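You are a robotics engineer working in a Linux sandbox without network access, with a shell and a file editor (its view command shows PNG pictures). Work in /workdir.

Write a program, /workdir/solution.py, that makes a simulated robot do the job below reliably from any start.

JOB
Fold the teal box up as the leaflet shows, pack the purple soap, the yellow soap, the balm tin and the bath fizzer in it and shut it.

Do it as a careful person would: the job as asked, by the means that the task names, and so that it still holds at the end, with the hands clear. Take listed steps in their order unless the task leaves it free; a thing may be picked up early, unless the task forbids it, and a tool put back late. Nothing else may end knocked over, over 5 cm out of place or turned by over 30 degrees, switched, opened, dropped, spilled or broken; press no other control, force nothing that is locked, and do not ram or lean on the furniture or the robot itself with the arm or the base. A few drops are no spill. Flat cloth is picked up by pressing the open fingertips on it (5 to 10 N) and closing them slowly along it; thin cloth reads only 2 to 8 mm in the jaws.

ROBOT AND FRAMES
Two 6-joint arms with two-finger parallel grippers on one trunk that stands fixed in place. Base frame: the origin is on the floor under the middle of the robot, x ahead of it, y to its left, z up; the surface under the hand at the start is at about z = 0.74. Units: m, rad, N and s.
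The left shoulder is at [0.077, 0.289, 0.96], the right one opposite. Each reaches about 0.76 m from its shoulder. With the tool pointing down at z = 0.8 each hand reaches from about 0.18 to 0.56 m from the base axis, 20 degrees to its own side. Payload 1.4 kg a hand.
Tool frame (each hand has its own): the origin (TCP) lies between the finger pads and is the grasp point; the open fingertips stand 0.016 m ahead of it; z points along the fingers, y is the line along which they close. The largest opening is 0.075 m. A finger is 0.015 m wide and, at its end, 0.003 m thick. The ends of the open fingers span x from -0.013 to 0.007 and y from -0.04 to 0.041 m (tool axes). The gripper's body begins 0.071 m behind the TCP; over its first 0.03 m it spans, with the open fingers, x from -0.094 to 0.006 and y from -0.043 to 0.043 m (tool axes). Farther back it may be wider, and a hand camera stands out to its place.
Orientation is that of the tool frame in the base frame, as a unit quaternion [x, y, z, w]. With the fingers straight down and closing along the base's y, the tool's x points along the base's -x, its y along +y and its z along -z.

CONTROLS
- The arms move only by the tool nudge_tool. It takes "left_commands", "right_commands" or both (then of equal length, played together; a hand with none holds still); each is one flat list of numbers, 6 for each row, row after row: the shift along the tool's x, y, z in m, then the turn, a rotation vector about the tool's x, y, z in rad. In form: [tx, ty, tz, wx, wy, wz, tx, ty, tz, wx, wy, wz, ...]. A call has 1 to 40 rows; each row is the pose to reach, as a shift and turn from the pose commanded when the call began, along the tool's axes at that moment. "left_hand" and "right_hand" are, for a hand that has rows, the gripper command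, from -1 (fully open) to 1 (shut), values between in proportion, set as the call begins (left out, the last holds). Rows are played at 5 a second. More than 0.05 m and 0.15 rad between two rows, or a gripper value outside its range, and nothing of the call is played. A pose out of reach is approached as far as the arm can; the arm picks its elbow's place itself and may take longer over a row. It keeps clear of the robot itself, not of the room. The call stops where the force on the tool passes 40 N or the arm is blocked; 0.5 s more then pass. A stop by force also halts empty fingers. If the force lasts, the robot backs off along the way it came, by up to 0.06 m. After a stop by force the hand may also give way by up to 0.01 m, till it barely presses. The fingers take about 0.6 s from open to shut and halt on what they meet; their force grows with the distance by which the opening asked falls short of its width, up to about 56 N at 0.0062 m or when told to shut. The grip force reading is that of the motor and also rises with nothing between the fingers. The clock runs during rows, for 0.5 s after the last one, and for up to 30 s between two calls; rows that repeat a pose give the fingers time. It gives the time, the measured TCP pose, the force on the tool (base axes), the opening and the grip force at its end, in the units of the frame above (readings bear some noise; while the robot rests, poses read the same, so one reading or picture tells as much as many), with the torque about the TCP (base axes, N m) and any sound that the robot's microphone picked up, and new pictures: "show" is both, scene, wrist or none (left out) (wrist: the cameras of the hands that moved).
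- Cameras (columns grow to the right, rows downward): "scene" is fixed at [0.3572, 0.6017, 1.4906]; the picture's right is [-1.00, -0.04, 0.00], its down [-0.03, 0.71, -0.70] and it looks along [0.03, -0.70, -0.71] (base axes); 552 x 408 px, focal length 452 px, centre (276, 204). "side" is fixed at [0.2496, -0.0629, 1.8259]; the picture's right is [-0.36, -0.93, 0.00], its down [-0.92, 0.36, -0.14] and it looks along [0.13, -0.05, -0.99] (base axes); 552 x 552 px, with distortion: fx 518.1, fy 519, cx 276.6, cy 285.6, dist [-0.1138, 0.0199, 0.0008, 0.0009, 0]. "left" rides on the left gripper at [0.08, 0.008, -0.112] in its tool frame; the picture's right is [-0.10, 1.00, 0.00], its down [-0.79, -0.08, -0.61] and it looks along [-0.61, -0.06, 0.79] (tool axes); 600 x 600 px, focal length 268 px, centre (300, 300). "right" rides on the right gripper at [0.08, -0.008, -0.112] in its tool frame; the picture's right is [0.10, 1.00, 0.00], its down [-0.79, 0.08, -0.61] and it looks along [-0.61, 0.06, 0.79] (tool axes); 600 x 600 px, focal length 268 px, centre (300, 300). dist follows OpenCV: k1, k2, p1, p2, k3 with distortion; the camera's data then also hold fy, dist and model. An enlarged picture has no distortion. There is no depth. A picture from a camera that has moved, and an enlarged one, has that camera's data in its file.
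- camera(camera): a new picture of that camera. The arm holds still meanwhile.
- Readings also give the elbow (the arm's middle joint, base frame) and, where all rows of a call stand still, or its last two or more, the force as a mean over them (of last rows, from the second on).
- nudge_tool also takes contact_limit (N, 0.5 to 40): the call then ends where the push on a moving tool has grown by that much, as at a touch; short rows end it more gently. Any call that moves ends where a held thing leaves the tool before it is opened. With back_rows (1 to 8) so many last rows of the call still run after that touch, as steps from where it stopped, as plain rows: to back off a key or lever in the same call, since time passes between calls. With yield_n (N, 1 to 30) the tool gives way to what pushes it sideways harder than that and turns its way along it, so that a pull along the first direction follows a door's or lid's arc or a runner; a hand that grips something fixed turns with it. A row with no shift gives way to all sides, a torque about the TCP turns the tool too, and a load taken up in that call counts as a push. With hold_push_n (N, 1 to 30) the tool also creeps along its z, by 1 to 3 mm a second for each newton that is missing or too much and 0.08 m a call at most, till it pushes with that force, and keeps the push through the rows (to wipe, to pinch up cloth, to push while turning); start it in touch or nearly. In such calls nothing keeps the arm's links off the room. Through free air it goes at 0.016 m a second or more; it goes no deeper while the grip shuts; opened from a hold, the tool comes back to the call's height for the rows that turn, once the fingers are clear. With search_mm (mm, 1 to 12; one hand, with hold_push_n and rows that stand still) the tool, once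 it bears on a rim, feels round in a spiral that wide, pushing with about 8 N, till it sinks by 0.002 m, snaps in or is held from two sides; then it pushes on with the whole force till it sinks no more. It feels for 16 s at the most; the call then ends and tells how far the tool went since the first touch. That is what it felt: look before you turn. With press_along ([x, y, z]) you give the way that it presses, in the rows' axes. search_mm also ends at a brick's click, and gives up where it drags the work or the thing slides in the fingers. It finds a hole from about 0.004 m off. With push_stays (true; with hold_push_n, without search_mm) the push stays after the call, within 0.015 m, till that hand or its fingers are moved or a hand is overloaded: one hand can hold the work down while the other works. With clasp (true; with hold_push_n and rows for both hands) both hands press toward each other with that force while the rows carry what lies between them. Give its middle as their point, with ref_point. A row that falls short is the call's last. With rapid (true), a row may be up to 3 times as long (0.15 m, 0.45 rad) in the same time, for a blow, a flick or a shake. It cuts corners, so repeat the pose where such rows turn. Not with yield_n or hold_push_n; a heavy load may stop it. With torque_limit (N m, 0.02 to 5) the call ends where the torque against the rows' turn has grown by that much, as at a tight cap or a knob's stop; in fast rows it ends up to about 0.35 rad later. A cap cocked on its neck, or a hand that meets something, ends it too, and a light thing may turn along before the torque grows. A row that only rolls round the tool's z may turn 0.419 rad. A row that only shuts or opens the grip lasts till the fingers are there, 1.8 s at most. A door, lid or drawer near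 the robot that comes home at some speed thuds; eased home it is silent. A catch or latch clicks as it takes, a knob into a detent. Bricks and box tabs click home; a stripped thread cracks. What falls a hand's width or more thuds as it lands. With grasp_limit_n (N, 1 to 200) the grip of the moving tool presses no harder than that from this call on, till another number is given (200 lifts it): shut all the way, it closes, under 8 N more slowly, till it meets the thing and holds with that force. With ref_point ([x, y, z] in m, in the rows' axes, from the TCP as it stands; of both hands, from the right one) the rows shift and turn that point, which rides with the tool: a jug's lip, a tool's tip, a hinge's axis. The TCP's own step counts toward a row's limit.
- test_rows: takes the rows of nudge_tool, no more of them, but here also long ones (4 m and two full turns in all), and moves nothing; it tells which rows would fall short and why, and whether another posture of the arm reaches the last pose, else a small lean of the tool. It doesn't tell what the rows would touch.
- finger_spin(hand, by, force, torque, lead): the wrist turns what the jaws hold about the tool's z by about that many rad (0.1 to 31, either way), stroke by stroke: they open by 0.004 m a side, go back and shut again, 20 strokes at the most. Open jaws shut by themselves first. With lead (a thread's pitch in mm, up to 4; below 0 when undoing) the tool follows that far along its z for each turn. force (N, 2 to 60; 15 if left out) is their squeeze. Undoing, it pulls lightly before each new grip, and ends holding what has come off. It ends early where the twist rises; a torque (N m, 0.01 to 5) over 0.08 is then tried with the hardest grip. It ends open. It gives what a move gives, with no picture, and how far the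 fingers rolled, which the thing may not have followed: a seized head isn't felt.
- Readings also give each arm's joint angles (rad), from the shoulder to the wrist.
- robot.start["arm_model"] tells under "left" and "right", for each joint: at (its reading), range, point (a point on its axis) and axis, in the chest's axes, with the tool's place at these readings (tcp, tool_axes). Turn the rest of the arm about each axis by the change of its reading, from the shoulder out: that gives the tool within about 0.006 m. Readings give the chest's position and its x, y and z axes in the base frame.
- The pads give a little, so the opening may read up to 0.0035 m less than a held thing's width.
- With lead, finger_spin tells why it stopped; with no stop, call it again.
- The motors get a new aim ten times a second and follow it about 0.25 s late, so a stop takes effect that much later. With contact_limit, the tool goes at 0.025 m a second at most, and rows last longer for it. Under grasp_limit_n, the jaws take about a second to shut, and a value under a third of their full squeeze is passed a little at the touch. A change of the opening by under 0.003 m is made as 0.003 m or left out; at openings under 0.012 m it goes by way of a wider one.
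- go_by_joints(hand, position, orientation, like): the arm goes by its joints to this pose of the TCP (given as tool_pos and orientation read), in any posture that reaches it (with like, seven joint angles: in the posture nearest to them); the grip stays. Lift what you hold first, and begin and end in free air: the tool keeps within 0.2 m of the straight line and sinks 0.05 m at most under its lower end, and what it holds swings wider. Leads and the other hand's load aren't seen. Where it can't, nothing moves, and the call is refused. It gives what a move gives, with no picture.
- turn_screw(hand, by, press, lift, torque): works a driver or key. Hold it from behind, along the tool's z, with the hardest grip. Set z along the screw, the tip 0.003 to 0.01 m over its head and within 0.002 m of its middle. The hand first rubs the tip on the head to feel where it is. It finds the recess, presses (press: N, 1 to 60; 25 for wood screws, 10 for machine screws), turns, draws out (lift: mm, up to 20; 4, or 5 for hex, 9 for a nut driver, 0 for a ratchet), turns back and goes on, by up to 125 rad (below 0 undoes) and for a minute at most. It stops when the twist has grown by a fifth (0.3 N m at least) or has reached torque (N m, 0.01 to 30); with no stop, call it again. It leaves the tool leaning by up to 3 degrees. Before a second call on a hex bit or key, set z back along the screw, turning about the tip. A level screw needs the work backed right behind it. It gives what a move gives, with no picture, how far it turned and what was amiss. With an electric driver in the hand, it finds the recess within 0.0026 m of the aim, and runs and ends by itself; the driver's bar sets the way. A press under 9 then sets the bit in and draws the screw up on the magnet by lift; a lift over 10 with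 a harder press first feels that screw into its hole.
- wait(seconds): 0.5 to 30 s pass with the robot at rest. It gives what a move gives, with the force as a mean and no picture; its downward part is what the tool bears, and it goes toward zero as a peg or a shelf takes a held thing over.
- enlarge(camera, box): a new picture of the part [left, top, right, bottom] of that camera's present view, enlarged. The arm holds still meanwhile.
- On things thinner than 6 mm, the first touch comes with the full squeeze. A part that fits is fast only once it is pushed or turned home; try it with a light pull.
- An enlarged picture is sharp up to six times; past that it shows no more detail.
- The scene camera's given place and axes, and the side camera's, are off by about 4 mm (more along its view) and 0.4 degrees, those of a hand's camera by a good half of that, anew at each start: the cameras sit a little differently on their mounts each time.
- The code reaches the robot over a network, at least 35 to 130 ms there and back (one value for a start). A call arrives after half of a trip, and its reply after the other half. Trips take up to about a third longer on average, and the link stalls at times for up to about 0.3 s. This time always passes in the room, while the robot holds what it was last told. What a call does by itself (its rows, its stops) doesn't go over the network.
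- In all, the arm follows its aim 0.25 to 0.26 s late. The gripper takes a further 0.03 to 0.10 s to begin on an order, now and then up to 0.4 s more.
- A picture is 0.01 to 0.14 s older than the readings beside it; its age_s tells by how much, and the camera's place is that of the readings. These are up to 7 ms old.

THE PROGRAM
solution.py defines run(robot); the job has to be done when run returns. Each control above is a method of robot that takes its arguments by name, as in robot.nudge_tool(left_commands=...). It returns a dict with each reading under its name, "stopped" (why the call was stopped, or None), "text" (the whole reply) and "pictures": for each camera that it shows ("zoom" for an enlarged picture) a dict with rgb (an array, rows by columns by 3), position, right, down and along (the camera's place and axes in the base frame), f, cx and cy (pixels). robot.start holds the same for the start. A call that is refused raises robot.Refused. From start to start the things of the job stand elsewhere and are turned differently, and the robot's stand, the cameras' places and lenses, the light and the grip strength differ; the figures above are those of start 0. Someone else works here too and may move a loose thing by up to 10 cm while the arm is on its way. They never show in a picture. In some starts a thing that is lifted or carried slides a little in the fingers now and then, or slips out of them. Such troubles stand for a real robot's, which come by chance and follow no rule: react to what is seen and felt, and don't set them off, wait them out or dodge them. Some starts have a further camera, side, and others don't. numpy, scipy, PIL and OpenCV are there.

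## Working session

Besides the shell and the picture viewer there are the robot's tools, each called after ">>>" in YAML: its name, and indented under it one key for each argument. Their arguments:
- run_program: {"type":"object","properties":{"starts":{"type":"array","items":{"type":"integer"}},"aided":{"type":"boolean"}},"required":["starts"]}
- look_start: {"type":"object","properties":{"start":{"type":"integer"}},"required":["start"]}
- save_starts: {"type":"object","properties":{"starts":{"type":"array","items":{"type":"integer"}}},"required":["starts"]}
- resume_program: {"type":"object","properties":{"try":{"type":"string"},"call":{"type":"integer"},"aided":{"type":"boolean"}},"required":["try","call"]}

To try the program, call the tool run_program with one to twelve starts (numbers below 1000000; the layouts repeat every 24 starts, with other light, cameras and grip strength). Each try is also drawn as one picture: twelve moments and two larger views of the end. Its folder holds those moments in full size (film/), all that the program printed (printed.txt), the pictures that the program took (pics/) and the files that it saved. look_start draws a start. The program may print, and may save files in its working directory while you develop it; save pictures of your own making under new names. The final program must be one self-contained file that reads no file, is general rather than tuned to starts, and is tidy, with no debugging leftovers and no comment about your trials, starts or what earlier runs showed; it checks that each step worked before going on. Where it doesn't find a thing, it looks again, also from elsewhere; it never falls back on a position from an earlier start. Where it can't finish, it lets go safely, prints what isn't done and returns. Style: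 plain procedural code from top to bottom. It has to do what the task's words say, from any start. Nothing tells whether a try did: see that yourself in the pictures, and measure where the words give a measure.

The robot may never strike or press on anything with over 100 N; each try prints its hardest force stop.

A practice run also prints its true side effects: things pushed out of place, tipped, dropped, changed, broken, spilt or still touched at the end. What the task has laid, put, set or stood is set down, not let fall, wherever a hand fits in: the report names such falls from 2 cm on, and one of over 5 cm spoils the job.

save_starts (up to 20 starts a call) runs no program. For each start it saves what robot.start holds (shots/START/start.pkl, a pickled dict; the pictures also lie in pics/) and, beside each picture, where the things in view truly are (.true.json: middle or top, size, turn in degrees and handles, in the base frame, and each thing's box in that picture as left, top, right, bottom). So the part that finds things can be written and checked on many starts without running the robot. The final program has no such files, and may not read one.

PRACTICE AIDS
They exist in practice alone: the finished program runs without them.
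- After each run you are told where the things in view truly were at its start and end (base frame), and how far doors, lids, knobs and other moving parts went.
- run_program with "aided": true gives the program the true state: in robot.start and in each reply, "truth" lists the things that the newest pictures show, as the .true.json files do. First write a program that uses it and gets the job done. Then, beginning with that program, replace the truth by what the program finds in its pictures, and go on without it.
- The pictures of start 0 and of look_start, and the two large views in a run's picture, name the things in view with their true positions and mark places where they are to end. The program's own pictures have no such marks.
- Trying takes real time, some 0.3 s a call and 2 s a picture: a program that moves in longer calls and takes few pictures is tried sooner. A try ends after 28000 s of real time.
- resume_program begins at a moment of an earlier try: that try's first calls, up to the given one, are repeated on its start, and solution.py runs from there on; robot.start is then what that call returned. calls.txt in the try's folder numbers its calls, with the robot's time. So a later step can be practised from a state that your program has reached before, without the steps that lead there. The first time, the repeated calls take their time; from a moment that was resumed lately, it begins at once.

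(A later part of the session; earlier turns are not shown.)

```bash
cd /workdir; wc -l src/*.py dev/*; cat src/a_arm.py
```

```text
   254 src/a_arm.py
   312 src/b_see.py
    79 src/bb_things.py
   394 src/c_fold.py
   165 src/d_carry.py
    44 src/e_lid.py
     2 dev/b.sh
  1158 dev/cal.pkl
    20 dev/e1.py
    13 dev/e10.py
    18 dev/e2.py
    27 dev/e3.py
    14 dev/e4.py
    15 dev/e5.py
    20 dev/e6.py
    28 dev/e7.py
    13 dev/e8.py
    17 dev/e9.py
    59 dev/harness.py
     3 dev/l.sh
   131 dev/lib0.py
     3 dev/m.sh
     7 dev/main.py
     4 dev/s.sh
    12 dev/sheet.py
    23 dev/t1.py
    30 dev/t10.py
    12 dev/t2.py
    26 dev/t3.py
    29 dev/t4.py
    28 dev/t5.py
    16 dev/t6.py
    22 dev/t7.py
    14 dev/t8.py
    26 dev/t9.py
   108 dev/vis0.py
  3146 total
"""Fold the teal mailer box as its leaflet shows, pack the four things in it and shut it."""
from types import SimpleNamespace

import cv2
import numpy as np
from scipy.spatial.transform import Rotation

S = SimpleNamespace()  # what is known of the robot, the box and the things to pack
HANDS = ('left', 'right')
SIGN = {'left': 1, 'right': -1}
OTHER = {'left': 'right', 'right': 'left'}
TABLE = 0.74


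class Failed(Exception):
    """A step could not be done."""


# ---------------------------------------------------------------- poses

def pose(R, p):
    M = np.eye(4)
    M[:3, :3], M[:3, 3] = R, p
    return M


def turn(v):
    return Rotation.from_rotvec(v).as_matrix()


def rotvec(R):
    return Rotation.from_matrix(R).as_rotvec()


def Rx(deg):
    return turn([np.radians(deg), 0, 0])


def Ry(deg):
    return turn([0, np.radians(deg), 0])


def Rz(deg):
    return turn([0, 0, np.radians(deg)])


def apply(M, p):
    return np.asarray(p, float) @ M[:3, :3].T + M[:3, 3]


def between(A, B, t):
    R = A[:3, :3] @ turn(t * rotvec(A[:3, :3].T @ B[:3, :3]))
    return pose(R, A[:3, 3] + t * (B[:3, 3] - A[:3, 3]))


def shifted(M, d):
    return pose(M[:3, :3], M[:3, 3] + d)


def cos_sin(deg):
    return np.cos(np.radians(deg)), np.sin(np.radians(deg))


DOWN = np.diag([-1.0, 1.0, -1.0])
TIP = np.array([0.0, 0.0, 0.016])  # between the fingertips, in the tool frame


# ---------------------------------------------------------------- arms

UPPER, FORE, BEND, WRIST = 0.264, 0.25224, 0.24017, 0.074
FLANGE = np.array([0.044, 0.0, 0.1663])
JOINT_LOW = np.array([-2.57, -1.52, BEND + 0.15, -1.52, 0.05, -2.045])
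JOINT_HIGH = np.array([3.0, 2.04, 3.04, 1.52, 3.09, 2.045])
STIFFNESS = np.array([75.0, 75.0, 75.0, 11.0, 11.0, 10.0])  # N m / rad
DRAG = np.radians([0.33, 0.70, 0.62, 0.45, 0.38, 0.52])  # how far friction leaves a joint behind its aim
PLAY = np.radians([0.18, 0.05, 0.0, 0.08, 0.08, 0.09])  # how far a link stays behind its motor


def fk(h, q):
    s = SIGN[h]
    A = turn([0, 0, -s * q[0]])
    angles = np.array([q[1], q[1] + q[2] - BEND, q[1] + q[2] + q[3]])
    links = np.array([UPPER, FORE, WRIST])
    R = A @ turn([0, angles[2], 0]) @ turn([-s * (q[4] - np.pi / 2), 0, 0]) @ turn([0, 0, -s * q[5]])
    return pose(R, A @ [0.02 + links @ np.sin(angles), 0, links @ np.cos(angles)] + [0.06, 0.3 * s, 0.96] + R @ FLANGE)


def ik(h, M):
    s = SIGN[h]
    p = apply(M, -FLANGE) - [0.06, 0.3 * s, 0.96]
    yaw = np.arctan2(p[1], p[0])
    R = turn([0, 0, -yaw]) @ M[:3, :3]
    pitch = np.arctan2(R[0, 2], R[2, 2]) % (2 * np.pi)
    lean = np.arcsin(np.clip(R[1, 2], -1, 1))
    u, w = np.hypot(p[0], p[1]) - 0.02 - WRIST * np.sin(pitch), p[2] - WRIST * np.cos(pitch)
    elbow = np.arccos(np.clip((u * u + w * w - UPPER ** 2 - FORE ** 2) / (2 * UPPER * FORE), -1, 1))
    shoulder = np.arctan2(u, w) - np.arctan2(FORE * np.sin(elbow), UPPER + FORE * np.cos(elbow))
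    x = (turn([0, pitch, 0]) @ turn([-lean, 0, 0])).T @ R[:, 0]
    return np.array([-s * yaw, shoulder, elbow + BEND, pitch - shoulder - elbow - BEND,
                     np.pi / 2 + s * lean, -s * np.arctan2(x[1], x[0])])


def reach_margin(h, M):
    """Degrees left to the nearest joint limit or to the stretched arm."""
    q = ik(h, M)
    return np.degrees(min((q - JOINT_LOW).min(), (JOINT_HIGH - q).min()))


def jacobian(h, q, point):
    here = apply(fk(h, q), point)
    return np.array([(apply(fk(h, q + d), point) - here) / 1e-5 for d in 1e-5 * np.eye(6)]).T


def reading(h):
    return pose(Rotation.from_quat(S.reply[h + '_orientation']).as_matrix(), S.reply[h + '_tool_pos'])


def link_joints(h):
    return ik(h, reading(h)) - PLAY * S.way[h]


def true_pose(h, q, calibration):
    return shifted(fk(h, q + calibration[:6]), calibration[6:9])


def where(h):
    return true_pose(h, link_joints(h), S.calibration[h])


def joints_for(h, M):
    return ik(h, shifted(M, -S.calibration[h][6:9])) - S.calibration[h][:6]


def aimed(h):
    return true_pose(h, S.aim[h], S.calibration[h])


def pressing(h, M, force, point=TIP):
    """The pose to aim at so that the soft arm, held up at M, presses with this force."""
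    q = ik(h, M)
    return fk(h, q + jacobian(h, q, point).T @ np.asarray(force, float) / STIFFNESS)


def felt(h, point=TIP):
    """The force that the hand exerts, from how far the joints are from their aim."""
    q = link_joints(h)
    weight = 1 / np.array([0.5, 1, 1, 0.12, 0.12, 0.1])
    torque = STIFFNESS * (S.aim[h] - q)
    return np.linalg.lstsq(jacobian(h, q, point).T * weight[:, None], torque * weight, rcond=None)[0]


def take_stock(h):
    """Take the arm's commanded pose to be the measured one."""
    S.command[h] = reading(h)
    S.aim[h] = ik(h, S.command[h])
    S.way[h] = np.zeros(6)


def begin(robot):
    S.robot, S.reply, S.sounds, S.things = robot, robot.start, [], {}
    S.command, S.aim, S.way, S.adrift = {}, {}, {}, set()
    S.calibration = {h: np.zeros(15) for h in HANDS}
    for h in HANDS:
        take_stock(h)


def note(reply):
    S.reply = reply
    S.sounds += [line for line in reply['text'].lower().split('\n') if 'click' in line]


def row_count(A, B, step):
    d = np.linalg.inv(A) @ B
    return max(1, int(np.ceil(max(np.linalg.norm(d[:3, 3]), 0.33 * np.linalg.norm(rotvec(d[:3, :3]))) / step - 1e-6)))


def play_rows(rows, gap, options):
    """Play rows of joint angles, leading each joint by its friction."""
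    commands = [{h: S.command[h] for h in rows}]
    for row in zip(*rows.values()):
        last, goal = commands[-1], {}
        for h, q in zip(rows, row):
            S.way[h] = np.clip(S.way[h] + np.clip(3 * (q - S.aim[h]) / DRAG, -1, 1), -1, 1)
            S.aim[h] = q
            goal[h] = fk(h, np.clip(q + S.way[h] * (DRAG + PLAY), JOINT_LOW, JOINT_HIGH))
        count = max(row_count(last[h], goal[h], 0.047) for h in rows)
        commands += [{h: between(last[h], goal[h], (i + 1) / count) for h in rows} for i in range(count)]
    for first in range(1, len(commands), 40):
        call = {h + '_hand': float(np.clip(1 - 2 * gap[h] / 0.075, -1, 1)) for h in gap}
        for h in rows:
            steps = [np.linalg.inv(S.command[h]) @ row[h] for row in commands[first:first + 40]]
            call[h + '_commands'] = [float(x) for M in steps for x in (*M[:3, 3], *rotvec(M[:3, :3]))]
            S.command[h] = S.command[h] @ steps[-1]
        note(S.robot.nudge_tool(**call, **options))
        if S.reply['stopped'] or 'out of reach' in S.reply['text']:
            for h in rows:
                take_stock(h)
                S.adrift.add(h)
            raise Failed('a move was cut short')


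def move(paths, gap=None, step=0.033, by_joints=False, linger=0, **options):
    """Take the hands through their poses together, at `step` metres a row; `gap` sets the jaws."""
    gap = gap or {}
    paths = {h: p if isinstance(p, list) else [p] for h, p in paths.items()}
    paths.update({h: [aimed(h)] for h in gap if h not in paths})
    rows = {h: [] for h in paths}
    last = {h: aimed(h) for h in paths}
    for i in range(max(len(p) for p in paths.values())):
        goal = {h: p[min(i, len(p) - 1)] for h, p in paths.items()}
        count = max(row_count(last[h], goal[h], step) for h in paths)
        for h in paths:
            a, b = joints_for(h, last[h]), joints_for(h, goal[h])
            for t in np.arange(1, count + 1) / count:
                rows[h].append(a + t * (b - a) if by_joints else joints_for(h, between(last[h], goal[h], t)))
        last = goal
    play_rows({h: r + r[-1:] * linger for h, r in rows.items()}, gap, options)


def settle(goals, within=0.0015):
    """Bring hands that are in free air right to their poses."""
    for _ in range(2):
        off = [h for h, M in goals.items() if np.linalg.norm(apply(where(h), TIP) - apply(M, TIP)) > within]
        if not off:
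            return
        rows = {}
        for h in off:
            error = joints_for(h, goals[h]) - link_joints(h)
            rows[h] = [S.aim[h] + np.where(error * S.way[h] > 0, error, 0.5 * error)] * 2
        play_rows(rows, {}, {})


def push_along(h, path, most, step=0.012):
    """Take a hand through its poses one by one, each time leading it by the resistance that it feels."""
    for M in path:
        force = felt(h)
        move({h: pressing(h, M, force * min(1, most / (np.linalg.norm(force) + 1e-6)))}, step=step)


def regain(h):
    """After a move was cut short, give the hand a commanded pose that is known again."""
    M = fk(h, S.aim[h])
    note(S.robot.go_by_joints(hand=h, position=M[:3, 3].tolist(),
                              orientation=Rotation.from_matrix(M[:3, :3]).as_quat().tolist()))
    S.command[h], S.way[h] = M, np.zeros(6)
    S.adrift.discard(h)


def pause(seconds):
    note(S.robot.wait(seconds=seconds))


def jaws(h):
    return S.reply[h + '_grip_width']
```

```bash
cd /workdir; cat src/c_fold.py
```

```text
# ---------------------------------------------------------------- looking round

OPEN, SHUT = 0.075, 0.0
AJAR = 0.04


def own_side(h, M):
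    """A pose given for the left hand, mirrored if the hand is the right one."""
    flip = np.diag([1.0, SIGN[h], 1.0, 1.0])
    return flip @ M @ flip


def home(h):
    return own_side(h, pose(DOWN, [0.30, 0.14, 0.95]))


def aside(h):
    return own_side(h, pose(DOWN, [0.30, 0.25, 0.95]))


def go_home(hands=HANDS):
    move({h: home(h) for h in hands}, {h: OPEN for h in hands}, by_joints=True)
    for h in S.adrift & set(hands):
        regain(h)


def survey():
    """Pictures from both hands in postures like those of the work."""
    views = []
    for place, R in (((0.30, 0.14, 0.95), DOWN), ((0.27, 0.13, 0.86), DOWN), ((0.42, 0.13, 0.86), DOWN),
                     ((0.38, 0.16, 0.86), Rz(-90) @ DOWN), ((0.40, 0.15, 0.86), Rx(-40) @ Rz(-90) @ DOWN),
                     ((0.36, 0.15, 0.84), Rx(-45) @ DOWN), ((0.38, 0.13, 0.93), Ry(-30) @ DOWN),
                     ((0.31, 0.14, 0.88), Rz(25) @ DOWN)):
        move({h: own_side(h, pose(R, place)) for h in HANDS}, {h: OPEN for h in HANDS}, by_joints=True, linger=1)
        views += take_views()
    return views


def find_blank():
    S.balance = {}
    for _ in range(3):
        views = survey()
        if calibrate(views):
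            return views
    raise Failed('the flat box was not found')


def look(hinges=(), hands=HANDS):
    """Measure the box from where the hands are; if that fails, from above."""
    if locate(take_views(hands), hinges):
        return
    raise Failed('the box was lost from sight')


# ---------------------------------------------------------------- working on the box

def on_box(h, R, place, point=TIP, force=(0, 0, 0)):
    """The aim that puts a point of the tool at a place on the box and presses there, all in the box frame.

    R, place, point and force are given for the left hand and mirrored for the right one."""
    B = box_frame()
    flip = np.array([1, SIGN[h], 1])
    M = B @ own_side(h, pose(R, place - R @ point))
    return pressing(h, M, B[:3, :3] @ (flip * force), flip * point)


def in_box(h, point=TIP):
    """Where a point of the tool is in the box frame, mirrored for the right hand."""
    flip = np.array([1, SIGN[h], 1])
    return flip * apply(np.linalg.inv(box_frame()) @ where(h), flip * point)


def rise(hands, height=0.11, gap=None):
    """Lift the fingertips straight up to a height above the table."""
    move({h: shifted(aimed(h), [0, 0, max(0.0, TABLE + height - apply(aimed(h), TIP)[2])]) for h in hands}, gap)


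def holding(h, height=0.0, force=0.0):
    """The shut fingers on the base, out of the other hand's way."""
    return on_box(h, Rx(-22) @ DOWN, (0, 0.058, HALF + 0.0013 + height), force=(0, 0, -force))


def hold_base(h, force):
    move({h: [holding(h, 0.015), holding(h), holding(h, 0, force)]}, step=0.015)


WORK_PLACE = np.array([0.41, 0.06, 0.0])


def slide_blank():
    """Press on the flat blank with both hands and slide it to the work place."""
    start = S.place.copy()
    spots = {h: [0.04, 0, HALF + 0.001] + turn([0, 0, -start[2] / 2]) @ [0, 0.085 * SIGN[h], 0] for h in HANDS}

    def on_blank(place, height, force, drag=0):
        aims = {}
        for h in HANDS:
            R = own_side(h, pose(Rx(-15) @ Rz(-30) @ DOWN, 0))[:3, :3]
            tip = apply(box_frame(place), spots[h] + [0, 0, height])
            aims[h] = pressing(h, pose(R, tip - R @ TIP), drag * np.clip(felt(h), -4, 4) * [1, 1, 0] - [0, 0, force])
        return aims

    move(on_blank(start, 0.06, 0), {h: SHUT for h in HANDS}, by_joints=True)
    steps = [on_blank(start, 0.01, 0), on_blank(start, 0, 0), on_blank(start, 0, 5)]
    move({h: [step[h] for step in steps] for h in HANDS}, step=0.012)
    for t in (0.15, 0.35, 0.55, 0.78, 1, 1):
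        move(on_blank(start + (WORK_PLACE - start) * [t * t, t, t], 0, 5, 1), step=0.012)
    S.place = WORK_PLACE.copy()
    LOG('slid', [(in_box(h) - spots[h] * [1, SIGN[h], 1], felt(h).round(1)) for h in HANDS], TRUE('left', 'box'))
    steps = [on_blank(S.place, 0.002, 0), on_blank(S.place, 0.06, 0)]
    move({h: [step[h] for step in steps] for h in HANDS})


def place_blank():
    for _ in range(4):
        look()
        off = S.place - WORK_PLACE
        LOG('off', off)
        if np.linalg.norm(off[:2]) < 0.016 and abs(off[2]) < 0.09:
            return
        slide_blank()
    raise Failed('the flat box could not be slid into reach')


def hinge(name, along=0.0):
    """A crease's frame: x along it, y toward the flat flap's edge, z out of the inner face of its parent."""
    p = PANELS[name]
    axes = np.c_[p.axis, np.cross([0, 0, 1], p.axis), [0, 0, 1]]
    return panel_poses(S.place, S.folds)[p.parent] @ pose(axes, p.point + along * p.axis)


def at_hinge(h, F, camera, lean, place, point, force=(0, 0)):
    """The aim for a hand that closes across the crease F, leans outward and has its camera toward `camera` degrees.

    `point` is (outward, up) from between the fingertips along the hand's axes; it is put at `place`, (y, z) in F."""
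    flip = 1 if F[:2, 0] @ cos_sin(camera) < 0 else -1
    R = Rx(-lean) @ Rz(90 - 90 * flip) @ DOWN
    tool_point = TIP + [0, flip * point[0], -point[1]]
    return pressing(h, F @ pose(R, [0, *place] - R @ tool_point), F[:3, :3] @ [0, *force], tool_point)


def in_hinge(h, F, outward=0.0):
    """Where the point this far outward from between the fingertips is, as (y, z) in F."""
    M = np.linalg.inv(F) @ where(h)
    return apply(M, TIP + [0, np.sign(M[1, 1]) * outward, 0])[1:]


def crease(h, name, width, along, camera, roll=32, squeeze=17):
    """Break the crease of a flap that lies flat.

    One fingertip holds the card down at the crease, the other is squeezed on the flap's edge and rolls it up."""
    def astride(gap, roll, height=0.0, force=(0, 0), share=0.0):
        span = gap + 0.004
        start = np.array([min(width + 0.004 - gap, 0) - 0.002, HALF + height])
        place = start + share * span * np.array(cos_sin(roll))
        return at_hinge(h, hinge(name, along), camera, -roll, place, ((share - 0.5) * span, 0), force)

    wide = width + 0.009
    move({h: astride(wide, -4, 0.06), OTHER[h]: aside(OTHER[h])}, {h: wide}, by_joints=True)
    look([], [h])
    move({h: astride(wide, -4, 0.008)}, step=0.02)
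    settle({h: astride(wide, -4, 0.008)})
    move({h: [astride(wide, -4, 0, (0, -n), 0.5) for n in (0, 8, 20)]}, step=0.01, linger=1)
    move({}, {h: SHUT}, linger=6, grasp_limit_n=squeeze)
    gap = jaws(h)
    LOG('shut', name, jaws(h), in_hinge(h, hinge(name, along), -jaws(h) / 2), felt(h).round(1))
    if gap > width - 0.008:
        move({h: [astride(gap, -3, 0, (-2, -22), 0.1), astride(gap, 2, 0, (-3, -23))]}, step=0.006)
        move({h: [astride(gap, a, 0, (-min(8, 3 + a / 4), -24)) for a in np.linspace(8, roll, 5)]}, step=0.01, linger=3)
        LOG('rolled', jaws(h), in_hinge(h, hinge(name, along), -jaws(h) / 2), felt(h).round(1), TRUE(h, name))
        move({h: astride(gap, roll - 6, 0, (0, -4))}, step=0.02)
    move({}, {h: width + 0.02}, linger=2, grasp_limit_n=200)
    move({h: [shifted(aimed(h), [0, 0, 0.025]), astride(wide, 0, 0.07)]})
    S.folds[name] = 10
    look([name], [h])
    LOG('creased', S.folds[name], TRUE(h, name))


def fold_over(h, name, width, along, camera, holder, seconds):
    """Take a creased flap up by its edge, fold it far past upright and keep it there, so that it stays up."""
    g, F, lean, low = OTHER[h], hinge(name, along), 14, 0.62 * width

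    def finger(y, z, force=(0, 0)):
        return at_hinge(h, F, camera, lean, (y, z), (AJAR / 2, 0), force)

    def on_edge(angle):
        c, s = cos_sin(angle)
        return finger(width * c, min(low, width * (s - 0.25)))

    def on_face(angle):
        c, s = cos_sin(angle)
        return finger(low * c + HALF * s, low * s - HALF * c)

    move({h: finger(width + 0.01, 0.06), g: holder(g, 0.07)}, {h: AJAR, g: SHUT}, by_joints=True)
    move({h: [finger(width + 0.01, 0.012), finger(width + 0.008, 0)], g: [holder(g, 0.012), holder(g)]}, step=0.018)
    move({h: finger(width, -0.0005), g: holder(g, 0, 18)}, step=0.012)
    move({h: [finger(width - 0.001, 0, (-2, 0)), finger(width - 0.005, 0.005, (-4, 0))]}, step=0.01)
    for M in [on_edge(a) for a in (40, 55, 70)] + [on_face(a) for a in (85, 102, 118, 132, 138)]:
        push_along(h, [M], 11)
        LOG('up', TRUE(h, name), in_hinge(h, F, AJAR / 2), felt(h).round(1))
    pause(seconds)
    move({h: [on_face(a) for a in (125, 100, 75)] + [finger(0.016, low), finger(0.016, 0.07)],
          g: [holder(g, 0, 18)] * 3 + [holder(g), holder(g, 0.07)]}, step=0.02)
    S.folds[name] = 80
    look([name])
    LOG('set', name, S.folds[name], S.place, TRUE(h, name))


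def ear_pose(h, end, angle, force=0.0, clear=0.0, height=0.0):
    """The shut fingertips low against the outer face of an ear at this angle; `end` is -1 in front and 1 behind."""
    c, s = cos_sin(angle)
    out, inward = np.array([end * c, -s, 0]), np.array([-end * s, -c, 0])
    place = [end * 0.0733, 0.0925, 0.012 + height] + 0.037 * out - (HALF + 0.005 + clear) * inward
    lean = np.interp(angle, [30, 110], [28, 14])
    return on_box(h, Rx(-lean) @ Rz(np.interp(angle, [0, 60], [-122, -135]) if end < 0 else 20) @ DOWN, place, force=force * inward)


def fold_ear(h, end):
    name = h + (' front ear' if end < 0 else ' back ear')
    move({h: ear_pose(h, end, 0, 0, 0.02, 0.06)}, {h: SHUT}, by_joints=True)
    move({h: ear_pose(h, end, 0, 0, 0.02)}, step=0.02)
    for part in (((0, 1), (12, 2), (25, 2.5)), ((40, 1.5), (55, 1)), ((70, 1), (85, 1), (100, 1)), ((115, 1), (130 if end > 0 else 145, 1))):
        move({h: [ear_pose(h, end, a, n) for a, n in part]}, step=0.016)
        LOG(part[-1], TRUE(h, name, h + ' side'), felt(h).round(1))
    pause(4)
    move({h: [ear_pose(h, end, a, 0, 0.003) for a in (115, 95, 75)] + [ear_pose(h, end, 65, 0, 0.008, 0.06)]},
         step=0.02)
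    S.folds[name] = 80
    LOG('set', name, TRUE(h, name, h + ' side'))


def fold_ears(h):
    g = OTHER[h]
    move({g: holding(g, 0.07), h: home(h)}, {g: SHUT, h: SHUT}, by_joints=True)
    hold_base(g, 15)
    for end in (1, -1):
        fold_ear(h, end)
    move({g: [holding(g), holding(g, 0.07)]}, step=0.02)


def on_wall(h, name, along, camera, angle=90, height=0.0):
    """The fingers round a wall that stands at this angle."""
    place = 0.019 * np.array(cos_sin(angle)) + [0, height]
    return at_hinge(h, hinge(name, along), camera, 90 - angle, place, (0, 0))


def grip_wall(h, name, along, camera, force):
    angle = S.folds[name]
    move({h: on_wall(h, name, along, camera, angle, 0.06)}, {h: 0.034}, by_joints=True)
    move({h: on_wall(h, name, along, camera, angle)}, step=0.02)
    move({}, {h: SHUT}, linger=4, grasp_limit_n=force)


def let_go(h, gap=0.034):
    move({}, {h: gap}, linger=1, grasp_limit_n=200)
    rise([h], 0.085)


TURNED_PLACE = np.array([0.35, 0.02, np.pi / 2])


def turn_box():
    """Take the box by its right side and turn it, so that its front is to the right and its lid to the left."""
    start = S.place.copy()
    grip_wall('right', 'right side', 0.03, 180 + np.degrees(start[2]), 15)
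    grip = np.linalg.inv(box_frame()) @ aimed('right')
    LOG('gripped', jaws('right'))
    move({'right': [box_frame(start + t * (TURNED_PLACE - start)) @ grip for t in np.linspace(0, 1, 7)]}, step=0.02, linger=1)
    S.place = TURNED_PLACE.copy()
    let_go('right')
    look(['left side', 'right side'])


def crease_front():
    """Hold the front wall down and tip the box up over it until the crease between them gives."""
    F = hinge('front', 0.008)

    def presser(height, force=0):
        return at_hinge('right', F, 180, 30, (0.015, HALF + 0.0015 + height), (0, 0), (0, -force))

    move({'right': presser(0.07)}, {'right': SHUT}, by_joints=True)
    grip_wall('left', 'left side', 0.04, 90, 14)
    move({'right': [presser(0.012), presser(0), presser(0, 18)]}, step=0.015)
    grip = aimed('left')

    def tipped(angle, force):
        G = F @ pose(Rx(-angle), 0) @ np.linalg.inv(F)
        upright = pose(Ry(0.85 * angle * np.sign(F[:3, 0] @ grip[:3, 1])), 0)
        return pressing('left', G @ grip @ upright, force * G[:3, 2])

    for a, n in ((10, 1.5), (20, 3), (28, 3.5), (36, 3)):
        move({'left': tipped(a, n)}, step=0.012)
        LOG(a, TRUE('right', 'front wall', 'wall top'), felt('left').round(1), felt('right').round(1))
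    pause(2)
    move({'left': [tipped(a, 0) for a in (30, 20, 12)]}, step=0.015)
    move({'left': [tipped(a, 0) for a in (9, 6, 3, 0)], 'right': [presser(0, 3), presser(0.004), presser(0.01), presser(0.07)]}, step=0.015)
    let_go('left')
    S.folds['front'] = 10
    look(['front'])
    LOG('front', S.folds['front'], S.place, TRUE('right', 'front wall'))


def holding_behind(height=0.0, force=0.0):
    """The left hand's shut fingers on the base of the turned box."""
    return at_hinge('left', hinge('front', 0.012), 180, -28, (-0.108, HALF + 0.0015 + height), (0, 0), (0, -force))


def front(lean, place, point=(0, 0), force=(0, 0)):
    return at_hinge('right', hinge('front'), 180, lean, place, point, force)


def polar(radius, angle):
    return radius * np.array(cos_sin(angle))


FRONT = ('front wall', 'wall top', 'inner wall')


def crease_top():
    """Lift the front flap, grip it down to the wall's top and bend it there."""
    outer = (AJAR / 2, 0)
    move({'right': front(35, (0.106, 0.05), outer), 'left': holding_behind(0.07)}, {'right': AJAR, 'left': SHUT}, by_joints=True)
    move({'right': [front(35, (0.104, 0.012), outer), front(35, (0.102, 0.001), outer)],
          'left': [holding_behind(0.012), holding_behind()]}, step=0.018)
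    move({'right': front(35, (0.084, 0.001), outer, (-1, 0)), 'left': holding_behind(0, 18)}, step=0.012)
    LOG('under', TRUE('right', *FRONT), in_hinge('right', hinge('front'), AJAR / 2))
    move({'right': [front(35, polar(r, a), outer, polar(2, a + 90)) for r, a in ((0.072, 10), (0.058, 28), (0.046, 48))]}, step=0.014)
    LOG('lifted', TRUE('right', *FRONT), in_hinge('right', hinge('front'), AJAR / 2))
    top = polar(0.044, 55)
    move({'right': front(35, top, force=polar(2, 145))}, {'right': 0.016}, step=0.008)
    move({}, {'right': SHUT}, linger=3, grasp_limit_n=50)
    LOG('gripped', jaws('right'), TRUE('right', *FRONT), in_hinge('right', hinge('front')))
    for lean, force in ((22, -1), (10, -3), (0, -4), (-8, -3)):
        move({'right': front(lean, top, force=polar(force, 145))}, step=0.014)
        LOG(lean, TRUE('right', *FRONT), in_hinge('right', hinge('front')), felt('right').round(1))
    move({'right': front(10, top)}, step=0.025)
    move({'right': front(20, top)}, {'right': 0.05}, linger=1, grasp_limit_n=200)
    move({'right': front(30, polar(0.105, 50))}, step=0.025)
    LOG('free', TRUE('right', *FRONT))


def lock_front():
    """Push the front wall up and its flap over the ears, press the inner wall down and pinch until it clicks."""
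    def leading(gap, lean, place, force=(0, 0)):
        return front(lean, place, (-gap / 2 - 0.002, 0), force)

    def tip():
        return in_hinge('right', hinge('front'), -jaws('right') / 2 - 0.002)

    def bear(gap, lean, y, force):
        sideways = np.clip(hinge('front')[:3, 1] @ felt('right'), -5, 5)
        move({'right': leading(gap, lean, (y, tip()[1]), (sideways, -force))}, {'right': gap}, step=0.012)
        tell((y, force))

    def tell(tag):
        LOG(tag, jaws('right'), TRUE('right', *FRONT, 'left side', 'right side', 'left front ear', 'right front ear'), tip(), felt('right').round(1))

    wide, narrow = 0.046, 0.036
    move({'right': [leading(wide, 20, (0.11, 0.08)), leading(wide, 20, (0.10, 0.045))]}, {'right': wide})
    move({'right': [leading(wide, 20, (0.06, 0.05), (-1, 0)), leading(wide, 20, (0.025, 0.066), (-2, 0)),
                    leading(wide, 20, (-0.005, 0.069), (-3, 0)), leading(wide, 18, (-0.022, 0.066), (-3, -2)),
                    leading(wide, 14, (-0.031, 0.056), (-1, -4))]}, step=0.012)
    tell('over')
    for force in (12, 16, 19, 22, 24):
        bear(wide, 10, -0.035, force)
        if tip()[1] < 0.044:
            break
    for y in (-0.032, -0.029):
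        bear(wide, 10, y, 4)
    for force in (8, 11, 14, 17):
        bear(narrow, 6, -0.032, force)
        if tip()[1] < 0.03:
            break
    for z in (0.018, 0.012, 0.007):
        push_along('right', [leading(narrow, 0, (-0.035, z))], 12, 0.006)
        tell(z)
    move({'right': front(0, (-0.0035, 0.008))}, {'right': SHUT}, step=0.004, linger=4, grasp_limit_n=50)
    tell('pinched')
    move({}, {'right': SHUT}, linger=2, grasp_limit_n=8)
    middle, low = in_hinge('right', hinge('front'))
    move({'right': [front(0, (middle, low), force=(0, -n)) for n in (8, 13, 17)]}, step=0.006, linger=1)
    tell('seated')
    move({'right': front(0, (middle, low))}, step=0.012)
    move({}, {'right': 0.022}, linger=1, grasp_limit_n=200)
    move({'right': front(0, (middle, 0.056))}, step=0.02)
    move({}, {'right': SHUT}, linger=2)
    settle({'right': front(0, (middle - 0.002, 0.054))})
    move({'right': [front(0, (middle - 0.002, 0.045), force=(0, -n)) for n in (0, 8, 16, 24)]}, step=0.008, linger=1)
    tell('pressed')
    move({'right': [front(0, (middle - 0.002, 0.047)), front(0, (middle, 0.1))],
          'left': [holding_behind(), holding_behind(0.09)]}, step=0.02)
    S.folds.update(front=90, top=90, inner=89)
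```

```bash
cd /workdir; cat src/e_lid.py; cat dev/harness.py 2>/dev/null; cat dev/m.sh dev/l.sh dev/s.sh; cat /tmp/chain.py
```

```text
# ---------------------------------------------------------------- the lid

def fold_flap(h, name, width, along, camera, last_gap, seconds):
    """Fold a flat flap with one hand: one fingertip holds the card down, the other rolls the flap up and over."""
    inside = 0.066 - width

    def astride(gap, roll, height=0.0, force=(0, 0), share=0.0):
        span = gap + 0.004
        place = np.array([-inside - 0.002, HALF + height]) + share * polar(span, roll)
        return at_hinge(h, hinge(name, along), camera, -roll, place, ((share - 0.5) * span, 0), force)

    def tell(tag):
        LOG(name, tag, jaws(h), S.reply[h + '_finger_force'], in_hinge(h, hinge(name, along), -jaws(h) / 2), felt(h).round(1), TRUE(h, name))

    def take_edge(squeeze):
        move({h: astride(OPEN, -2, 0.06), OTHER[h]: aside(OTHER[h])}, {h: OPEN}, by_joints=True, grasp_limit_n=200)
        look([name], [h])
        move({h: astride(OPEN, -2, 0.008)}, step=0.02)
        settle({h: astride(OPEN, -2, 0.008)})
        move({h: [astride(OPEN, -2, 0, (0, -n), 0.5) for n in (0, 8, 22)]}, step=0.01, linger=1)
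        move({h: astride(0.066, -2, 0, (0, -22), 0.5)}, {h: last_gap}, linger=4, grasp_limit_n=squeeze)
        tell('shut')

    take_edge(16)
    for roll in (2, 8, 15):
        move({h: astride(jaws(h), roll, 0, (-2, -24))}, step=0.006)
    tell(roll)
    move({h: astride(0.066, 6, 0, (0, -8))}, step=0.012)
    move({h: astride(0.07, 2, 0.002)}, {h: OPEN}, step=0.012, grasp_limit_n=200)
    S.folds[name] = 14
    take_edge(11)
    for roll in (6, 12, 17, 22, 26, 26, 26):
        move({h: astride(jaws(h), roll, 0, (0, -24))}, step=0.006)
        tell(roll)
    pause(seconds)
    tell('held')
    move({h: astride(0.06, 15, 0, (0, -10))}, {h: 0.06}, step=0.012, grasp_limit_n=200)
    move({h: [astride(0.06, 8, 0.003), astride(0.06, 5, 0.06)]}, step=0.02)
    tell('set')
    S.folds[name] = 88
    look([name], [h])
    LOG(S.folds[name], S.place)


import pickle, os, traceback
np.set_printoptions(precision=4, suppress=True, linewidth=200)
def LOG(*a):
    with open('log.txt','a') as f: print('%.0f'%S.reply['t'],*[round(float(x),3) if isinstance(x,(float,np.floating)) else x for x in a],file=f)
class Spy:
    def __init__(s,r,n=0): s.r=r; s.n=n; s.start=r.start; s.Refused=r.Refused; s.truth={}; s.take(r.start)
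    def take(s,r):
        if 'truth' in r: s.fresh={('tuck' if 'flap' in t['name'] else t['name'].replace('teal box ','').replace('teal ','').replace('lid wing','wing')):t for t in r['truth']}; s.truth.update(s.fresh)
    def __getattr__(s,k):
        def f(**kw):
            r=getattr(s.r,k)(**kw); s.n+=1; s.take(r)
            if k in('nudge_tool','wait'):
                if r['stopped'] or 'out of reach' in r['text']:
                    LOG('!!STOP',s.n,r['stopped'],[l[-110:] for l in r['text'].split('\n') if 'reach' in l]); S.stops=getattr(S,'stops',0)+1
                    if S.stops>getattr(S,'max_stops',1): raise RuntimeError('stops')
                for l in r['text'].split('\n'):
                    if any(w in l.lower() for w in('sound','click','thud','crack','heard')): LOG('!!',l[:150])
            return r
        return f
def TRUE(cam,*names):
    if not S.robot.truth: return None
    S.robot.camera(camera=cam); f=S.robot.fresh
    return ' '.join('%s=%s'%(''.join(w[0] for w in n.split()) if ' ' in n else n,f[n].get('now',f[n].get('centre')) if n in f else '?') for n in names)
def ALL(tag=''):
    if not S.robot.truth: return
    t={}
    for c in ('left','right','scene'): S.robot.camera(camera=c); t.update(S.robot.fresh)
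    LOG(tag,' '.join('%s=%s'%(''.join(w[0] for w in n.split()) if ' ' in n else n,v['now']) for n,v in sorted(t.items()) if 'now' in v and abs(v['now'])>0.5),[t['box'][k] for k in('centre','yaw','tilt')] if 'box' in t else '')
def SNAP(tag,cams=('scene',),half=90,at=(0,0,0.04)):
    for c in cams:
        if c in HANDS: im=S.robot.camera(camera=c)['pictures'][c]['rgb']
        else:
            p=S.robot.start['pictures'].get(c) or S.fixed.get(c)
            if p is None: continue
            d=apply(box_frame(),at)-p['position']; z=d@p['along']; u,v=p['cx']+p['f']*(d@p['right'])/z,p['cy']+p['f']*(d@p['down'])/z
            im=S.robot.enlarge(camera=c,box=[int(max(0,u-half)),int(max(0,v-half*.74)),int(min(552,u+half)),int(min(408 if c=='scene' else 552,v+half*.74))])['pictures']['zoom']['rgb']
        S.snaps=getattr(S,'snaps',0)+1
        cv2.imwrite('snap%02d_%s_%s.png'%(S.snaps,tag,c[:2]),im[...,::-1])
def CHECK(name):
    pickle.dump(({k:v for k,v in vars(S).items() if k not in('robot','reply','snaps')},S.robot.n,S.robot.truth),open('ck_'+name+'.pkl','wb')); LOG('== checkpoint',name,'call',S.robot.n)
def START(robot,ck=None):
    begin(Spy(robot)); S.fixed={c:{k:v for k,v in p.items() if k!='rgb'} for c,p in robot.start['pictures'].items()}
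    if ck:
        d,n,t=pickle.load(open('/workdir/runs/'+ck+'.pkl','rb')); vars(S).update(d); S.robot.n=n; S.robot.truth={**t,**S.robot.truth}
def run(robot):
    try: main(robot)
    except Exception: LOG(traceback.format_exc()[-900:])
def ZOOM(h,tag,point,half=30):
    p=S.robot.camera(camera=h)['pictures'][h]; d=apply(reading(h),point)-p['position']; z=d@p['along']; u,v=p['cx']+p['f']*(d@p['right'])/z,p['cy']+p['f']*(d@p['down'])/z
    im=S.robot.enlarge(camera=h,box=[int(u-half),int(v-half),int(u+half),int(v+half)])['pictures']['zoom']['rgb']
    S.snaps=getattr(S,'snaps',0)+1; cv2.imwrite('snap%02d_%s.png'%(S.snaps,tag),im[...,::-1])
_play = play_rows
def play_rows(rows, gap, options):
    for h, r in rows.items():
        q = np.array(r); over = np.maximum(JOINT_LOW - q, q - JOINT_HIGH).max(0)
        if over.max() > -0.02: LOG('!!LIMIT', h, 'joint', int(over.argmax()) + 1, round(float(np.degrees(over.max())), 1), 'call', S.robot.n + 1, traceback.extract_stack()[-3].name)
    _play(rows, gap, options)
#!/bin/bash
# m.sh  (main on stdin)
cat > /workdir/dev/main.py; cat /workdir/src/*.py /workdir/dev/harness.py /workdir/dev/main.py > /workdir/solution.py; python3 -m py_compile /workdir/solution.py && python3 -m pyflakes /workdir/solution.py 2>/dev/null | grep undefined
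#!/bin/bash
n=$(ls -d /workdir/runs/* | tail -1 | xargs basename | cut -d_ -f1)
for d in /workdir/runs/${n}_*; do echo "## $d"; cat $d/log.txt; done
#!/bin/bash
# contact sheet of the last run's snaps: s.sh cols size [glob]
n=$(ls -d /workdir/runs/* | tail -1 | xargs basename | cut -d_ -f1)
python3 /workdir/dev/sheet.py /tmp/s.png $1 $2 1.4 /workdir/runs/${n}_*/snap${3:-*}.png
def main(robot):
    START(robot); S.max_stops=6
    views=find_blank()
    clear_table(views)
    place_blank(); go_home()
    CHECK('slid')
    crease('left', 'left side', 0.043, -0.02, 180)
    crease('left', 'right side', 0.043, 0.03, 180)
    go_home()
    for h in HANDS:
        fold_over(h, h+' side', 0.043, 0, 180, holding, 8)
    ALL(); CHECK('sides')
    for h in HANDS:
        fold_ears(h)
    go_home(); look([h+e for h in HANDS for e in (' side',' front ear',' back ear')]); ALL(); CHECK('ears')
    turn_box(); go_home(); ALL()
    crease_front(); go_home(); look(['front']); ALL()
    CHECK('front')
    crease_top(); ALL(); CHECK('top')
    lock_front()
```

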